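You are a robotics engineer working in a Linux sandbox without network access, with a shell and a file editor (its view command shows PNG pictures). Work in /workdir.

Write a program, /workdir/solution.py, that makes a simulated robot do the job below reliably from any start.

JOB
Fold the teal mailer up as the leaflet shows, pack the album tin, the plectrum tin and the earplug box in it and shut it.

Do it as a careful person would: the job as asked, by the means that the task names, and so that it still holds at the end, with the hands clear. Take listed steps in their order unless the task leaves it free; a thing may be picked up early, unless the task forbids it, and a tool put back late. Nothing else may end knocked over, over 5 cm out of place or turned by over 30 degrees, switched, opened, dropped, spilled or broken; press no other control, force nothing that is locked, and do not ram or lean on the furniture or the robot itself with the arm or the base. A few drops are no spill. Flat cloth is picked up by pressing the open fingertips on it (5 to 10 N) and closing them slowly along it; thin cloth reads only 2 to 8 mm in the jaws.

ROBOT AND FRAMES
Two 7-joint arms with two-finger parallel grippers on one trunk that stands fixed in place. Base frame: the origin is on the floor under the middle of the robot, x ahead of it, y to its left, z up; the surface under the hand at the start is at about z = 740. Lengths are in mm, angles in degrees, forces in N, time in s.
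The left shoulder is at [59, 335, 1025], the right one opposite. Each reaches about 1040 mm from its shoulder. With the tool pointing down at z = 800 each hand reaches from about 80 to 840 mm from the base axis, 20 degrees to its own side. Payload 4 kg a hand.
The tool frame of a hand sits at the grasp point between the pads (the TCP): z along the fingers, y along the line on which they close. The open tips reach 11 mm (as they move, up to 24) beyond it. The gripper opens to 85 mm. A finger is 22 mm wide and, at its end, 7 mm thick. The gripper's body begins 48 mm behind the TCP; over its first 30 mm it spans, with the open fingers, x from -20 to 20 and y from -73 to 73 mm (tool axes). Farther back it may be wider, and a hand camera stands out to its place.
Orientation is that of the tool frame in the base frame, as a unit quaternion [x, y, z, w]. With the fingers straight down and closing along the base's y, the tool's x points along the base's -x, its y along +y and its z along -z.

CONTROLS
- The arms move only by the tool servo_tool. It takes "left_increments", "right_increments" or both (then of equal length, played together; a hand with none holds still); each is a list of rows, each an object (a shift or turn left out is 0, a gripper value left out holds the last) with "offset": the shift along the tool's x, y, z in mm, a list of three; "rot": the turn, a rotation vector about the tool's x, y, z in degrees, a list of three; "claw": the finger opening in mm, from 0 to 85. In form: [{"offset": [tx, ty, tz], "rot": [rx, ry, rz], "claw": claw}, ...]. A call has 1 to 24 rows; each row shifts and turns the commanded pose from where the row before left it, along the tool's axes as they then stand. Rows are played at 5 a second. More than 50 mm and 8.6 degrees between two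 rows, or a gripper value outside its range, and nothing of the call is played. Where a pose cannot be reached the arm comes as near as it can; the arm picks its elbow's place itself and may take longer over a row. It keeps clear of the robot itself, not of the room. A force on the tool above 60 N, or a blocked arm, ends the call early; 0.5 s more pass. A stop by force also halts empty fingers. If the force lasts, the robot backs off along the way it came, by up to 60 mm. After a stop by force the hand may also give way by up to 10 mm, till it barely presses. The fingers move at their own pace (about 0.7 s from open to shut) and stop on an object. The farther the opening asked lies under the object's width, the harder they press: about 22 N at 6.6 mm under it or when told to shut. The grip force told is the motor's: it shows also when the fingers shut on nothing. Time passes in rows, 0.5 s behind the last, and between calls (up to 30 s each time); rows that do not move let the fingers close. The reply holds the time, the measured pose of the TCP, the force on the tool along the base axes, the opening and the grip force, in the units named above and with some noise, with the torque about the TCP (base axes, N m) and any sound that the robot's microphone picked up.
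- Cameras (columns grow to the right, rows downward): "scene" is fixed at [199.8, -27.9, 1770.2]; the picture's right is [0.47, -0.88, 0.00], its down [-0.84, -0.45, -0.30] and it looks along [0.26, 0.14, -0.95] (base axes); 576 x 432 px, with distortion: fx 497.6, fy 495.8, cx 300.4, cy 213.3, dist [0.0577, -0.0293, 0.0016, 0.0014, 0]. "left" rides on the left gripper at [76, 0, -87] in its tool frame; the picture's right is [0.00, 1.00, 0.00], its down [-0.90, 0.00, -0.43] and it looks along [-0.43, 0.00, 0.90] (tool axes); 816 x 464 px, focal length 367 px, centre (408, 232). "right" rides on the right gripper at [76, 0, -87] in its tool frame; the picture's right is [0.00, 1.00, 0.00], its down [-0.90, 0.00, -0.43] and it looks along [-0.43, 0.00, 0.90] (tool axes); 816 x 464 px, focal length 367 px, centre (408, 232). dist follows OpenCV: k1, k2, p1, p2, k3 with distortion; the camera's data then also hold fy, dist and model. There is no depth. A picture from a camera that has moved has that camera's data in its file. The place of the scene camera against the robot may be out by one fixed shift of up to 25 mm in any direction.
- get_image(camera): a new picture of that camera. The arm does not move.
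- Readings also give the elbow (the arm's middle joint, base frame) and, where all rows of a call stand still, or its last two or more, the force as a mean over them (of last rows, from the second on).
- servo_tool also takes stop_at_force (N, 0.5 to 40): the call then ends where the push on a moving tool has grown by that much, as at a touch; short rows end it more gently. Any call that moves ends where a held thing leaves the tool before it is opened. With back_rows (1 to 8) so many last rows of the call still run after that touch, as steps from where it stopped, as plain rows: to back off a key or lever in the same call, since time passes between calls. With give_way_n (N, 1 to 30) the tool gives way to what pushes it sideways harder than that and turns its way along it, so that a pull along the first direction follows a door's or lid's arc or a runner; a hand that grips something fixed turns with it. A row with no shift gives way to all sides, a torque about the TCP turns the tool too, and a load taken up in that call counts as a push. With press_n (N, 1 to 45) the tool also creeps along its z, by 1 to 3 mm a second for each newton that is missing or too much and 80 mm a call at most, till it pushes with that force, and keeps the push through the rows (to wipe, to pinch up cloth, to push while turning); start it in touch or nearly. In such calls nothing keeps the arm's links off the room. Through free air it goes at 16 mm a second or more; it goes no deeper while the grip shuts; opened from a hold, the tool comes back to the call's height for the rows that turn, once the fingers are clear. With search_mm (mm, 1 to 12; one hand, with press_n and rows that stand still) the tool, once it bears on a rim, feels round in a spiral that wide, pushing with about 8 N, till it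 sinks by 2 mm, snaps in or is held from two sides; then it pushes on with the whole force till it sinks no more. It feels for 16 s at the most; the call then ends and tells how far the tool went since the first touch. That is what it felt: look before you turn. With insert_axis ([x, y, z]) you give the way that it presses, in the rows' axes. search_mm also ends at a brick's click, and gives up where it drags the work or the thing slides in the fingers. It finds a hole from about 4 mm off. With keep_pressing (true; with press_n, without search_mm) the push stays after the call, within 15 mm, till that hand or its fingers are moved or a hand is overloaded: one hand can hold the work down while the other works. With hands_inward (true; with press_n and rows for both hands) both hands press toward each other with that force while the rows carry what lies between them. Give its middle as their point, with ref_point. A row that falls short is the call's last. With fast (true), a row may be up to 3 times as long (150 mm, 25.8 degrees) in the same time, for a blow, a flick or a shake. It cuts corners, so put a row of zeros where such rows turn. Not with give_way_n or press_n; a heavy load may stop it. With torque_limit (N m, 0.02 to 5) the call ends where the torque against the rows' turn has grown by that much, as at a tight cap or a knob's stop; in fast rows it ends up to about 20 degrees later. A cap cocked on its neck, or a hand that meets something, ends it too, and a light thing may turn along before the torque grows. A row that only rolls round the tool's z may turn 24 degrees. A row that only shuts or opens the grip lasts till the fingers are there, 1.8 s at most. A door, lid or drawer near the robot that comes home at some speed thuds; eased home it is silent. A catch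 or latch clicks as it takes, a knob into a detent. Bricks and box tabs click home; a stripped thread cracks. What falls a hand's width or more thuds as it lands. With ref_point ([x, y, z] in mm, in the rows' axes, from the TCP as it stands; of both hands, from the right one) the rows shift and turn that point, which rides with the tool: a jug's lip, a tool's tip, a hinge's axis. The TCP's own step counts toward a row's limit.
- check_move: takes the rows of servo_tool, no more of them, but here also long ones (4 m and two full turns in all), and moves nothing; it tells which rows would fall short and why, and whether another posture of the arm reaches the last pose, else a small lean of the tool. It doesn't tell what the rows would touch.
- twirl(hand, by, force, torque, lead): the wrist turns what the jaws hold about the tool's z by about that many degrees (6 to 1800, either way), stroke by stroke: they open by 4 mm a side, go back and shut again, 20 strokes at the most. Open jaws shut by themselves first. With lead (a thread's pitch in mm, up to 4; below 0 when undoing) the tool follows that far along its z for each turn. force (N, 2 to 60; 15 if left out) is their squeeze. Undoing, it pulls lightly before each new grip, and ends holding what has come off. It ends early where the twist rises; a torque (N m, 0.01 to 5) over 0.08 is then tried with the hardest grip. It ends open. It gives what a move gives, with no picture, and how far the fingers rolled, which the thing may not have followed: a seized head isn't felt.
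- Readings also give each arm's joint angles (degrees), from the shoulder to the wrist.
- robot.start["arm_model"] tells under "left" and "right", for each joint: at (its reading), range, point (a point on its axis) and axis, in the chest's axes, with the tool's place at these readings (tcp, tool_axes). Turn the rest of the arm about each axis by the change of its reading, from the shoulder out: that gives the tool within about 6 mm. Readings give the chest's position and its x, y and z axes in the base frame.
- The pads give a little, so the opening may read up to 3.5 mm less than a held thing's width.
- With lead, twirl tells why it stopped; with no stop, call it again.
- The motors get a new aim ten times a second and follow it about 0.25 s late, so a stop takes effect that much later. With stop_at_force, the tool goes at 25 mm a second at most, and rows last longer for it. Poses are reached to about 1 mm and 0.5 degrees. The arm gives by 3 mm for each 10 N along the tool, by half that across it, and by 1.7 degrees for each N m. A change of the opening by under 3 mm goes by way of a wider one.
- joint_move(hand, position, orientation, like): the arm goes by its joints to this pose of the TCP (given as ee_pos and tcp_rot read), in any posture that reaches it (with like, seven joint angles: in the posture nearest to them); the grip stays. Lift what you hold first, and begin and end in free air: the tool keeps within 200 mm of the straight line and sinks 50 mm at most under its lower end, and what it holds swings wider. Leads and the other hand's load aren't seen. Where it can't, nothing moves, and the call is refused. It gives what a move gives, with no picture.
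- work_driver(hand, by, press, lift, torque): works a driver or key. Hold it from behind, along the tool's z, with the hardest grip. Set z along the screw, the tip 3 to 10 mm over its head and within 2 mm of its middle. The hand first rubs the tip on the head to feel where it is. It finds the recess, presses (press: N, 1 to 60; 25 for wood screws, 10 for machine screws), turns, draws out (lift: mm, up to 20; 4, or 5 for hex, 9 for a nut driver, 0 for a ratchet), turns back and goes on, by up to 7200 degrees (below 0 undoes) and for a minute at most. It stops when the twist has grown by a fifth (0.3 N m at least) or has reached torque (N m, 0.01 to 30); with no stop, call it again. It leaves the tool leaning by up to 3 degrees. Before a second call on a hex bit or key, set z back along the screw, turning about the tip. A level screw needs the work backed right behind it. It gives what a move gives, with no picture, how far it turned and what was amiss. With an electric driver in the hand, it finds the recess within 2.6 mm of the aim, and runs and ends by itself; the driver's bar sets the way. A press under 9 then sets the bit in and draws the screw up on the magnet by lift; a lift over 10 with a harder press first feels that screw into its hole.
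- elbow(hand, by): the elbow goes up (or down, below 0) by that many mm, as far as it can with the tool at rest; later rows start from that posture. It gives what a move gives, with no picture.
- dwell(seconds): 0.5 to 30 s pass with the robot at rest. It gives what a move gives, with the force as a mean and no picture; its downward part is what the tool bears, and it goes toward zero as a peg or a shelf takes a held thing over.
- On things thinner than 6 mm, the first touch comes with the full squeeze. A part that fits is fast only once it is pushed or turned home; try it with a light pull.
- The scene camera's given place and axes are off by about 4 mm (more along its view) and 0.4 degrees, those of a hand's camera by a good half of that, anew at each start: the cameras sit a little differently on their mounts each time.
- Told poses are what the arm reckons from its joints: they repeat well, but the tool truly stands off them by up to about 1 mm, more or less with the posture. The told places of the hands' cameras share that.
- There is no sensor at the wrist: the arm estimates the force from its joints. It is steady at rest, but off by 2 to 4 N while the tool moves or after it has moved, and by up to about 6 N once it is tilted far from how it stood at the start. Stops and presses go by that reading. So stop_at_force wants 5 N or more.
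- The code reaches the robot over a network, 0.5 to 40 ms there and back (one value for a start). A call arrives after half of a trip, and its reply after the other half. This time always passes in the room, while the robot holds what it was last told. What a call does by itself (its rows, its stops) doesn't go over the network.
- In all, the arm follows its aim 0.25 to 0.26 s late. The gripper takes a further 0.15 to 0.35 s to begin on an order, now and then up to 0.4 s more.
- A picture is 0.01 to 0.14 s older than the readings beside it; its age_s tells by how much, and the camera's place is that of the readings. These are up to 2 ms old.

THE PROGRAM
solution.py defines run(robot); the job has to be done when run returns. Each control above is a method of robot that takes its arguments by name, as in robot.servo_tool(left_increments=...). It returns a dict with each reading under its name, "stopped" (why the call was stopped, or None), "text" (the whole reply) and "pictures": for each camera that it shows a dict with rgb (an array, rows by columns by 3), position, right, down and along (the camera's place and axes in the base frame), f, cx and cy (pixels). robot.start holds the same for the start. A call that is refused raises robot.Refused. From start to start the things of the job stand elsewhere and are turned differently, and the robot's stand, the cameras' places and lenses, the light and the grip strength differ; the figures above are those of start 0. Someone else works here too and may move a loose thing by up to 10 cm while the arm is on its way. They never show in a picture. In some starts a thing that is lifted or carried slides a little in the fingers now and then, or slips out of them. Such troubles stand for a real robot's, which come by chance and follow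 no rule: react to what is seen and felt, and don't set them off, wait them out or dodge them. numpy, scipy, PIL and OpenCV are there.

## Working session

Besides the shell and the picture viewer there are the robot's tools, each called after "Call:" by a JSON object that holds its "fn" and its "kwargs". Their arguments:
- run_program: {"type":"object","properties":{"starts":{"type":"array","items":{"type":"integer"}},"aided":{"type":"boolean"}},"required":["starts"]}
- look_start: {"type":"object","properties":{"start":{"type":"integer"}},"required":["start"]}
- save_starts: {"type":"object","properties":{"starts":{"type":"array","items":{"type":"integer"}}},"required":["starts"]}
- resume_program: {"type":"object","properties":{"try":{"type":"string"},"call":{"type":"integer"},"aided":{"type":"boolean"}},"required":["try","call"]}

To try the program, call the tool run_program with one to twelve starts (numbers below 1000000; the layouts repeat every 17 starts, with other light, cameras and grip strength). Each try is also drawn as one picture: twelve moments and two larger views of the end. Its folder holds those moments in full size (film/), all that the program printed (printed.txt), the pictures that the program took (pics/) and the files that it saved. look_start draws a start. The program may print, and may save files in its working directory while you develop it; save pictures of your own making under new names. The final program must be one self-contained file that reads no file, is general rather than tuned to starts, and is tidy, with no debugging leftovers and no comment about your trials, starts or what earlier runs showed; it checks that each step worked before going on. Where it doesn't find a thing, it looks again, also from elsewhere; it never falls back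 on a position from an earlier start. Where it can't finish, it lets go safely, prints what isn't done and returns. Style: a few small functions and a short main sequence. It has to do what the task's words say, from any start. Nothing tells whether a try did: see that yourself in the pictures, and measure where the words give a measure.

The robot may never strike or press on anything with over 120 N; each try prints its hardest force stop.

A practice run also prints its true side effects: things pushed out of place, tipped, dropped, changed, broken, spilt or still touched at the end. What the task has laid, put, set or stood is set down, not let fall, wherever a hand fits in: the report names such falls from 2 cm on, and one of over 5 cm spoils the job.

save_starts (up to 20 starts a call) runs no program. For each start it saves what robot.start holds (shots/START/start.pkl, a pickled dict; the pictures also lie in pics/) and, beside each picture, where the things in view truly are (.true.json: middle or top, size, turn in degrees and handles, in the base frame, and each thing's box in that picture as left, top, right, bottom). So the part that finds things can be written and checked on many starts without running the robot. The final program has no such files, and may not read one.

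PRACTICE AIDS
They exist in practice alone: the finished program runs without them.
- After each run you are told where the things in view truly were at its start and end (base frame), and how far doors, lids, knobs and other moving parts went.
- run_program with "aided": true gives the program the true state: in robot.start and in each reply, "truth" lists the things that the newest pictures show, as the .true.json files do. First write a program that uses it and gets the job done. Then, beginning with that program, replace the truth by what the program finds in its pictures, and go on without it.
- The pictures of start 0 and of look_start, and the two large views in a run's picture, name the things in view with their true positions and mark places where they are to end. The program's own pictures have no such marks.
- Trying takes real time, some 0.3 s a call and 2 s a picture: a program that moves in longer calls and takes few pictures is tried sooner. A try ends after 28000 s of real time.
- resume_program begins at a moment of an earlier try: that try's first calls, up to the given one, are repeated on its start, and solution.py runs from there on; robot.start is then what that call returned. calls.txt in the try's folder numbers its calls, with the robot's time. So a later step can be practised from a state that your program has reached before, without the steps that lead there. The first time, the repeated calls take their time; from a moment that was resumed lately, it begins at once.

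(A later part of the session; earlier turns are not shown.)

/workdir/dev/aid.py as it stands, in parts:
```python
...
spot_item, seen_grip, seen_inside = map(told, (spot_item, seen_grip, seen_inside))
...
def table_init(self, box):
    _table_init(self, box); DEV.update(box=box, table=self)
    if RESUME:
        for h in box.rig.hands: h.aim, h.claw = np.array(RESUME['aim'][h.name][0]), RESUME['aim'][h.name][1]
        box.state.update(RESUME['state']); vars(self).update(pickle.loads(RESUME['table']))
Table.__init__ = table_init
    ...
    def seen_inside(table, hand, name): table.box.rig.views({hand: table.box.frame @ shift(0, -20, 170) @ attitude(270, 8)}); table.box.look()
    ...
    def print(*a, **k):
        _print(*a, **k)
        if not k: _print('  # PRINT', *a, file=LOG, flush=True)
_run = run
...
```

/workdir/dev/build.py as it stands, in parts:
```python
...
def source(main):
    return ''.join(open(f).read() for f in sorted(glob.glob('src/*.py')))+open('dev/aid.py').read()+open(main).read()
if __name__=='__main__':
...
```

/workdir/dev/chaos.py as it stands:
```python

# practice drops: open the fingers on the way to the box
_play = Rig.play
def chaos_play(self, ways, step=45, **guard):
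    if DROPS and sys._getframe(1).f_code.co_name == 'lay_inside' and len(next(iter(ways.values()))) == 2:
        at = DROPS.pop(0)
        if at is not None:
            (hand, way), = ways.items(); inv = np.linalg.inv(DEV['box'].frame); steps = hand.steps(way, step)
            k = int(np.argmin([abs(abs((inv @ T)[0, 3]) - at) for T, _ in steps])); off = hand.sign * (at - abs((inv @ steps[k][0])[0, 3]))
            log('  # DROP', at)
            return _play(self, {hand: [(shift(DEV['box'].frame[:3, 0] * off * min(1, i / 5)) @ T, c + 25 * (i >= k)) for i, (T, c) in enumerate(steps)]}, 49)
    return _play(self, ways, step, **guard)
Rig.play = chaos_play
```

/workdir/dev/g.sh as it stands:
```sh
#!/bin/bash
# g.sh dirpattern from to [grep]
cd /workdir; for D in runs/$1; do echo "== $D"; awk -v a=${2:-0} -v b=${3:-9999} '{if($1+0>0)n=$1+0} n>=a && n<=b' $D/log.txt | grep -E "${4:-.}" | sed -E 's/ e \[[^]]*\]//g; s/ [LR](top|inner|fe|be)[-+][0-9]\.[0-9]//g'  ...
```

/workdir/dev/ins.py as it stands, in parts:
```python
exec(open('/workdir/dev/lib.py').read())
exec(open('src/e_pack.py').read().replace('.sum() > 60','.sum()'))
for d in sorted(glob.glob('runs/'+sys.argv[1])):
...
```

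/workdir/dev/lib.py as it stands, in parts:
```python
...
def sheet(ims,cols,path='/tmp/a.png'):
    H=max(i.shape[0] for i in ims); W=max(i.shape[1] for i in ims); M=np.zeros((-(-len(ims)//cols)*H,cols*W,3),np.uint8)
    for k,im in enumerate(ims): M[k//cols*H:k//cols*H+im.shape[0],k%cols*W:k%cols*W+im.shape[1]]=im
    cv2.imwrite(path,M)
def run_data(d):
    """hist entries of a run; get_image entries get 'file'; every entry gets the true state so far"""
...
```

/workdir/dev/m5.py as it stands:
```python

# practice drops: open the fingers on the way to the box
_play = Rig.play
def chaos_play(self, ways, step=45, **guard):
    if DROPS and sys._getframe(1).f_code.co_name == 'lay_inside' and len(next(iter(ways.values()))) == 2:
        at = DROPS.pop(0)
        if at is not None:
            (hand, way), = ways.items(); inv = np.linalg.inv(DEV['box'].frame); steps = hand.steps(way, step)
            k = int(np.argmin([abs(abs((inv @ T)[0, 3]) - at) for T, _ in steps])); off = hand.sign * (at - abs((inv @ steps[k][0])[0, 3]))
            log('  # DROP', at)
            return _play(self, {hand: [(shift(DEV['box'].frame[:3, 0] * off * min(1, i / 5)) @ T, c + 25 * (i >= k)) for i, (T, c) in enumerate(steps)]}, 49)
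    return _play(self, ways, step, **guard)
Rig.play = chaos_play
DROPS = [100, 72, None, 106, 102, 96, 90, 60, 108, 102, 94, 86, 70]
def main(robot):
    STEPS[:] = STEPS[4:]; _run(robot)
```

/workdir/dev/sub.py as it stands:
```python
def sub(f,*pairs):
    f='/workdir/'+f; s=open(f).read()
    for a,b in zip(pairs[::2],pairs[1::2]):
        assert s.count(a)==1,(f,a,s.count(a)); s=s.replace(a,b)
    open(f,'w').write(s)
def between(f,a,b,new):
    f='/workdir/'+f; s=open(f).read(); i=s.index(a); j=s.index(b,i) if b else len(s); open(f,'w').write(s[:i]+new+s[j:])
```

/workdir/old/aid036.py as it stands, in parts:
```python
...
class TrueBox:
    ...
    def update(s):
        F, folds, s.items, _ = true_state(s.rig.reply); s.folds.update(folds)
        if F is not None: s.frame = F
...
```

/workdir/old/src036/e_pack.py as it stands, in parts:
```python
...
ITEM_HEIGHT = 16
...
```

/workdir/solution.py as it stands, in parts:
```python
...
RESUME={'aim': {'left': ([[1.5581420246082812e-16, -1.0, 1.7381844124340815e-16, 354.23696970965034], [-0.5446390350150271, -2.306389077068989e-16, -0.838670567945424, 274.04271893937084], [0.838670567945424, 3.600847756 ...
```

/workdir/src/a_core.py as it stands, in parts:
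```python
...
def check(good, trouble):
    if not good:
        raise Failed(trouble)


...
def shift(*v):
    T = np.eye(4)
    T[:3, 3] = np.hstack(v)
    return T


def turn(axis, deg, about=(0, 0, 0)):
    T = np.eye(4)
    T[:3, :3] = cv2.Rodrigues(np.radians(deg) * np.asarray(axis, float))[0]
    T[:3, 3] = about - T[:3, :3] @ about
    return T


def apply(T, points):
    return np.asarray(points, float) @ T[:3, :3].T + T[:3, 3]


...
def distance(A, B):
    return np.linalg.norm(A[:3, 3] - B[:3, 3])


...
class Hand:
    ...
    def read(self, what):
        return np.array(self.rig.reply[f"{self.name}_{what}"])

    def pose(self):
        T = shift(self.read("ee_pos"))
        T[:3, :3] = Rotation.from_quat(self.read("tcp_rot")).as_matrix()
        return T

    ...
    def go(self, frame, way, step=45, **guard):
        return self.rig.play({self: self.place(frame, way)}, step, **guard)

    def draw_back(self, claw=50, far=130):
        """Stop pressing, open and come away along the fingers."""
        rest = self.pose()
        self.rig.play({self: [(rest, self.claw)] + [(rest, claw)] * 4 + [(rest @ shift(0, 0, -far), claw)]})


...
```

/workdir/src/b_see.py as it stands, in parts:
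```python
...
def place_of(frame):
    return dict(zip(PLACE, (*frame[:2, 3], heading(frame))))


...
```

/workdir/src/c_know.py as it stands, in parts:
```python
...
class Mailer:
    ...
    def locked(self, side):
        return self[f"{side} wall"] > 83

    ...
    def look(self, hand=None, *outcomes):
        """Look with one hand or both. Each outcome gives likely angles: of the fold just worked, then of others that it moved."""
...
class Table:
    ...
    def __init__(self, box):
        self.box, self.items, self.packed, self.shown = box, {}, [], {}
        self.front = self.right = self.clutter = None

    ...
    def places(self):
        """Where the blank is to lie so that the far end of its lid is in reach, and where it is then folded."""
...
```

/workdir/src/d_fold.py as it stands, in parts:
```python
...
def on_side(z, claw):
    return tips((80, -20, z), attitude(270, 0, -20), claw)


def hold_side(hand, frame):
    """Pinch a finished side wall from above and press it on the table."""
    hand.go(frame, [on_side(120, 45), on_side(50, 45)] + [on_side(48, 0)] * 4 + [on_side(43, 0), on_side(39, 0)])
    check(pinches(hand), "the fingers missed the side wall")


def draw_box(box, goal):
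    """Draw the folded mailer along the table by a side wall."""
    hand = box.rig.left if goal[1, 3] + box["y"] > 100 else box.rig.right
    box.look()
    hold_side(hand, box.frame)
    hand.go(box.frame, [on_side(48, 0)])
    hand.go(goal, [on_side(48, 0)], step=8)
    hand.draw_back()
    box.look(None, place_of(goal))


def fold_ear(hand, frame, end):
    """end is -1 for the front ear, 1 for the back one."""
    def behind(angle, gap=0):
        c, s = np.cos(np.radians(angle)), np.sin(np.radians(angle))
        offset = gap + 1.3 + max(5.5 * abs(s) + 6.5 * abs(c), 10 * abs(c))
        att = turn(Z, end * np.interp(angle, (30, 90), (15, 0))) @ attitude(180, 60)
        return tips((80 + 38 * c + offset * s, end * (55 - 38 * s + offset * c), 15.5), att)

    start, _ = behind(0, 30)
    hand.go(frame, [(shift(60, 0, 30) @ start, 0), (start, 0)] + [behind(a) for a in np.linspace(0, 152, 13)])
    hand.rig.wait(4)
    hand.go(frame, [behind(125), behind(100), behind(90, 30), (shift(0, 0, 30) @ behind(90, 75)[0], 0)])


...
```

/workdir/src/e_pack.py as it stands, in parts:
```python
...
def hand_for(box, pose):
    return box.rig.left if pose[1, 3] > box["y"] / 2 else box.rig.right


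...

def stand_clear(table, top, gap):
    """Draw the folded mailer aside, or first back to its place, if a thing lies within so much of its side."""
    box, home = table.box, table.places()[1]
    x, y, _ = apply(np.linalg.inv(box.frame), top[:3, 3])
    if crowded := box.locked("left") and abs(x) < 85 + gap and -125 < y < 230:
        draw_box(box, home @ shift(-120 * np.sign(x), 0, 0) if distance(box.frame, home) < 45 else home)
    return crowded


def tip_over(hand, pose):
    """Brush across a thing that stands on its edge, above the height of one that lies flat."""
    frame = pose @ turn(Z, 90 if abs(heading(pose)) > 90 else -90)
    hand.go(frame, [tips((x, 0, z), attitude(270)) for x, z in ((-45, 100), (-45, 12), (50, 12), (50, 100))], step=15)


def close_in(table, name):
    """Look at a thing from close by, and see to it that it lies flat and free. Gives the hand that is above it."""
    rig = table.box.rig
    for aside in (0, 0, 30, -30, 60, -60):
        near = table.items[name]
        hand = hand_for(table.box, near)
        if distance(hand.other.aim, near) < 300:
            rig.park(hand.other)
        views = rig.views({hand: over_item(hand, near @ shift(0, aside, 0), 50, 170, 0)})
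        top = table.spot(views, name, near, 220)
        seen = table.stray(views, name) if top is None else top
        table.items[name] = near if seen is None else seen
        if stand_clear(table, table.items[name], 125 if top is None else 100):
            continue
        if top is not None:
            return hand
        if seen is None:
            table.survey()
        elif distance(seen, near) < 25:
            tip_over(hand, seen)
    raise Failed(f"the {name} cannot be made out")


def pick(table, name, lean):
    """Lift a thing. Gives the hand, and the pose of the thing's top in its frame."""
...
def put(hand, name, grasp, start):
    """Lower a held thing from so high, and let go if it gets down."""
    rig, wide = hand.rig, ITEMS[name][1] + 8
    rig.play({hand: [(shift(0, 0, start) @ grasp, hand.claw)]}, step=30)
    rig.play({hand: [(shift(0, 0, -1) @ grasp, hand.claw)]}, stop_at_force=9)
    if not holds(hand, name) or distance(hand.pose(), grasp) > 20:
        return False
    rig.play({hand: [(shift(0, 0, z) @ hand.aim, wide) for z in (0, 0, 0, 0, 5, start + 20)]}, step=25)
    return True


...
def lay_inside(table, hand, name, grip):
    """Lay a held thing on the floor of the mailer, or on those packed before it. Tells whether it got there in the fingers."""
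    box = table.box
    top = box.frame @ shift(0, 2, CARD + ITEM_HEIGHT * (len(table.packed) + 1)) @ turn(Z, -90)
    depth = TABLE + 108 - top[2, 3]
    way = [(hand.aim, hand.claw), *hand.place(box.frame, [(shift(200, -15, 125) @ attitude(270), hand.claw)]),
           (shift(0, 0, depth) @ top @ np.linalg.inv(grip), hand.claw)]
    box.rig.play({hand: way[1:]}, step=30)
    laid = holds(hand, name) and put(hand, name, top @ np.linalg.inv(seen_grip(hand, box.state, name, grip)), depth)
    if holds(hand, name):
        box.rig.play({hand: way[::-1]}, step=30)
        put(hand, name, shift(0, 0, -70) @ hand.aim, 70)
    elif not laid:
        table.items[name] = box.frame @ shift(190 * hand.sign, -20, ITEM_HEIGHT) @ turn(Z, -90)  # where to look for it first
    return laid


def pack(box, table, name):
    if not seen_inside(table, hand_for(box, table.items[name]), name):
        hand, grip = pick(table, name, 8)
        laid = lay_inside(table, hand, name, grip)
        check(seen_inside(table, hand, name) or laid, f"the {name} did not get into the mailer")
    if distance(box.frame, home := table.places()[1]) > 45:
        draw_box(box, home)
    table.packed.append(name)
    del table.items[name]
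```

```bash
cd /workdir && W=150 dev/g.sh 044_start15 215 460 'PRINT|DROP|spot_item|seen_grip|!|(alb|ple|ear) \[|tip_over' | sed -E 's/ w [0-9.]+ F \[[^]]*\]//' | head -60; cat > /tmp/v.py <<'E'
exec(open('dev/lib.py').read())
H=run_data('044_start15')
S=[h for h in H if 'file' in h and h['where'][0] in ('close_in',)][-16:-7]; print([h['n'] for h in S])
sheet([cv2.resize(cv2.imread(h['file']),None,fx=.45,fy=.45) for h in S],3)
E
python3 /tmp/v.py
```

```text
== runs/044_start15
219 501s pick L [-273.2 175.3 74.1] alb [660.0 271.0 78.0]
  # DROP 100
220 505s lay_inside L [-16.9 2.3 100.4] BOX [479.2 1.1 -91.0 0.0] alb [494.0 190.0 8.0]
  # PRINT Could not pack the album tin: the album tin did not get into the mailer.
  # spot_item album tin first 0.10 best 0.08 [496.1 125.8] err [2.1 -64.2 -89.8]
241 540s pick L [-189.7 13.9 74.5] alb [494.0 190.0 78.0]
  # DROP 72
242 542s lay_inside L [13.6 1.7 100.6] alb [475.0 38.0 11.0]
  # spot_item plectrum tin first 0.84 best 0.84 [311.3 307.7] err [0.3 -0.3 1.0]
258 567s pick L [-304.1 -173.0 73.5] ple [312.0 308.0 77.0]
259 570s lay_inside L [-0.3 2.8 96.0] ple [482.0 1.0 97.0]
  # seen_grip plectrum tin first 0.38 best 0.59 [480.7 1.3] err [-1.3 0.3 -0.3] -1.7 8.0
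262 575s put L [-0.1 2.3 26.1] ple [481.0 1.0 27.0] !stopped in row 2 (left hand): the force on the tool changed by as much a
263 578s put L [-0.3 2.4 120.0] ple [481.0 -4.0 19.0]
  # spot_item earplug box first 0.67 best 0.79 [387.9 -377.9] err [-2.1 2.1 1.0]
279 603s pick R [381.3 -84.9 74.0] ear [391.0 -379.0 77.0]
  # DROP 106
280 606s lay_inside R [-8.1 1.2 99.1] ear [469.0 -108.0 8.0]
  # PRINT Could not pack the earplug box: the earplug box did not get into the mailer.
  # spot_item earplug box first 0.51 best 0.54 [466.0 -107.8] err [-3.0 0.2 -1.3]
303 651s draw_box L [-80.1 -19.0 48.6] BOX [479.1 119.4 -90.5 0.0] alb [474.0 157.0 11.0] ple [481.0 114.0 19.0]
  # spot_item earplug box first 0.76 best 0.81 [465.5 -106.9] err [-3.5 1.1 -1.3]
313 672s pick R [225.4 -12.7 73.2] ear [469.0 -107.0 77.0]
  # DROP 102
314 676s lay_inside R [-12.4 2.6 100.0] ear [463.0 -16.0 8.0]
  # PRINT Could not pack the earplug box: the earplug box did not get into the mailer.
  # spot_item earplug box first 0.54 best 0.59 [461.0 -13.7] err [-2.0 2.3 0.4]
337 720s draw_box L [-80.1 -19.5 48.3] BOX [479.1 -1.5 -90.5 0.0] alb [474.0 36.0 11.0] ple [481.0 -7.0 19.0] ear [458.0 -107.0
  # spot_item earplug box first 0.37 best 0.40 [467.1 86.1] err [9.1 194.1 0.6]
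349 749s draw_box L [-80.3 -18.6 48.5] BOX [479.1 118.2 -90.0 0.0] alb [474.0 155.0 11.0] ple [481.0 112.0 18.0]
  # spot_item earplug box first 0.64 best 0.69 [454.7 -106.5] err [-3.3 3.5 -1.4]
359 770s pick R [225.3 -25.9 73.5] ear [459.0 -107.0 78.0]
  # DROP 96
  # PRINT Could not pack the earplug box: the earplug box did not get into the mailer.
  # spot_item earplug box first 0.40 best 0.45 [471.4 7.5] err [12.4 114.5 -0.1]
383 816s draw_box L [-80.0 -19.0 48.7] BOX [479.2 -0.4 -89.8 0.0] alb [474.0 36.0 11.0] ple [481.0 -8.0 18.0] ear [473.0 -106.
  # spot_item earplug box first 0.37 best 0.34 [453.7 -64.5] err [-20.3 43.5 -88.5]
395 845s draw_box R [80.5 -19.7 47.4] BOX [479.1 -119.5 -90.0 0.0] alb [474.0 -83.0 11.0] ple [481.0 -127.0 18.0] ear [474.0 -
  # spot_item earplug box first 0.34 best 0.34 [464.5 -169.7] err [-9.5 55.3 1.5]
407 874s draw_box R [80.1 -20.3 46.9] BOX [479.0 0.0 -89.9 0.0] alb [474.0 37.0 11.0] ple [481.0 -8.0 18.0]
408 877s draw_back R [80.1 -66.5 171.3] ple [480.0 -7.0 11.0]
  # spot_item earplug box first 0.36 best 0.41 [464.3 86.7] err [-9.7 311.7 3.5]
419 903s draw_box R [80.3 -22.5 47.1] BOX [480.1 -119.5 -90.0 0.0] alb [475.0 -83.0 11.0] ple [482.0 -127.0 11.0]
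  # spot_item earplug box first 0.45 best 0.46 [472.1 -51.0] err [-1.9 175.0 1.5]
431 932s draw_box R [80.0 -21.9 46.5] BOX [479.7 1.0 -90.3 0.0] alb [475.0 38.0 11.0] ple [482.0 -6.0 11.0]
  # spot_item earplug box first 0.41 best 0.42 [464.2 88.5] err [-9.8 314.5 1.5]
441 957s hold_side R [80.4 -22.3 46.1] BOX [478.9 3.5 -90.6 0.0] ple [481.0 -2.0 11.0]
443 962s draw_box R [79.8 -22.6 46.5] BOX [479.3 -118.9 -89.9 0.0] alb [474.0 -81.0 11.0] ple [481.0 -124.0 11.0]
  # PRINT Could not pack the earplug box: the earplug box cannot be made out.
  # spot_item earplug box first 0.33 best 0.34 [466.4 -33.5] err [-7.6 192.5 1.5]
[483, 495, 507, 519, 541, 553, 565, 577, 589]
```

View /tmp/a.png

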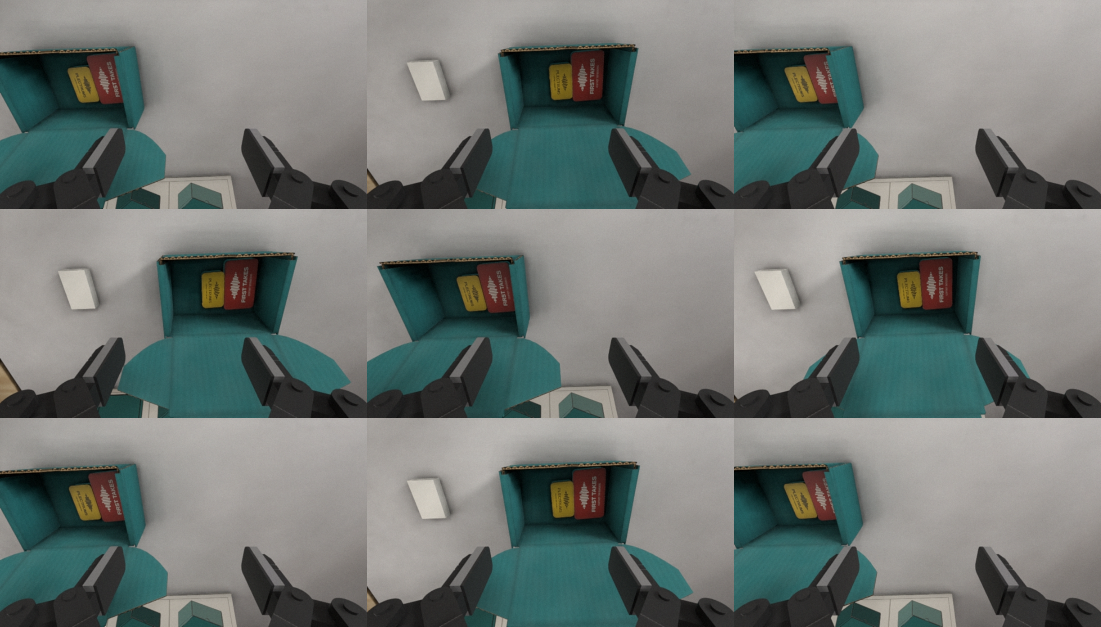

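```bash
cd /workdir && cat > /tmp/e.py <<'E'
exec(open('dev/sub.py').read())
between('src/d_fold.py','def draw_box(','def fold_ear(','')
between('src/e_pack.py','def stand_clear(','def tip_over(','''def stand_clear(table, name, gap):
    """If a thing lies within so much of the folded mailer, nudge it off with that and draw back. Tells whether it did."""
    box, home = table.box, table.places()[1]
    x, y, _ = apply(np.linalg.inv(box.frame), table.items[name][:3, 3])
    if not (box.locked("left") and abs(x) < 85 + gap and -125 < y < 230):
        return False
    hand = box.rig.left if x > 0 else box.rig.right
    box.look()
    hold_side(hand, box.frame)
    for frame in (box.frame, home @ shift(-60 * hand.sign, 0, 0), home @ shift(60 * hand.sign, 0, 0)):
        hand.go(frame, [on_side(48, 0)], step=8)
    hand.draw_back()
    box.look(None, place_of(frame))
    table.items[name] = frame @ shift(-235 * hand.sign, y, ITEM_HEIGHT) @ turn(Z, -90)
    return True


''')
sub('src/e_pack.py','stand_clear(table, table.items[name], 125','stand_clear(table, name, 125',
'(len(table.packed) + 1)','(sum(table.packed.values()) + 1)','distance(hand.pose(), grasp) > 20','distance(hand.pose(), grasp) > 38')
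between('src/e_pack.py','def pack(',None,'''def pack(box, table, name):
    laid = False
    if not seen_inside(table, hand_for(box, table.items[name]), name):
        hand, grip = pick(table, name, 8)
        laid = lay_inside(table, hand, name, grip)
        check(seen_inside(table, hand, name) or laid, f"the {name} did not get into the mailer")
    table.packed[name] = laid  # what slipped in may lie beside the pile
    del table.items[name]
''')
sub('src/c_know.py','box, {}, [], {}','box, {}, {}, {}')
sub('dev/aid.py',"vars(self).update(pickle.loads(RESUME['table']))","vars(self).update(pickle.loads(RESUME['table'])); self.packed = self.packed if isinstance(self.packed, dict) else dict.fromkeys(self.packed, True)")
E
python3 /tmp/e.py; cat dev/chaos.py > dev/m5.py; cat >> dev/m5.py <<'E'
DROPS = []
def main(robot):
    rng = np.random.default_rng(int(abs(robot.start['left_ee_pos'][0] * 1000 + robot.start['pictures']['left']['rgb'].sum()) % 1e6))
    DROPS.extend(None if rng.random() < .33 else float(rng.uniform(55, 125)) for _ in range(9))
    _run(robot)
E
python3 dev/build.py dev/m5.py; cp -r src old/src045
```

```text
(no output)
```

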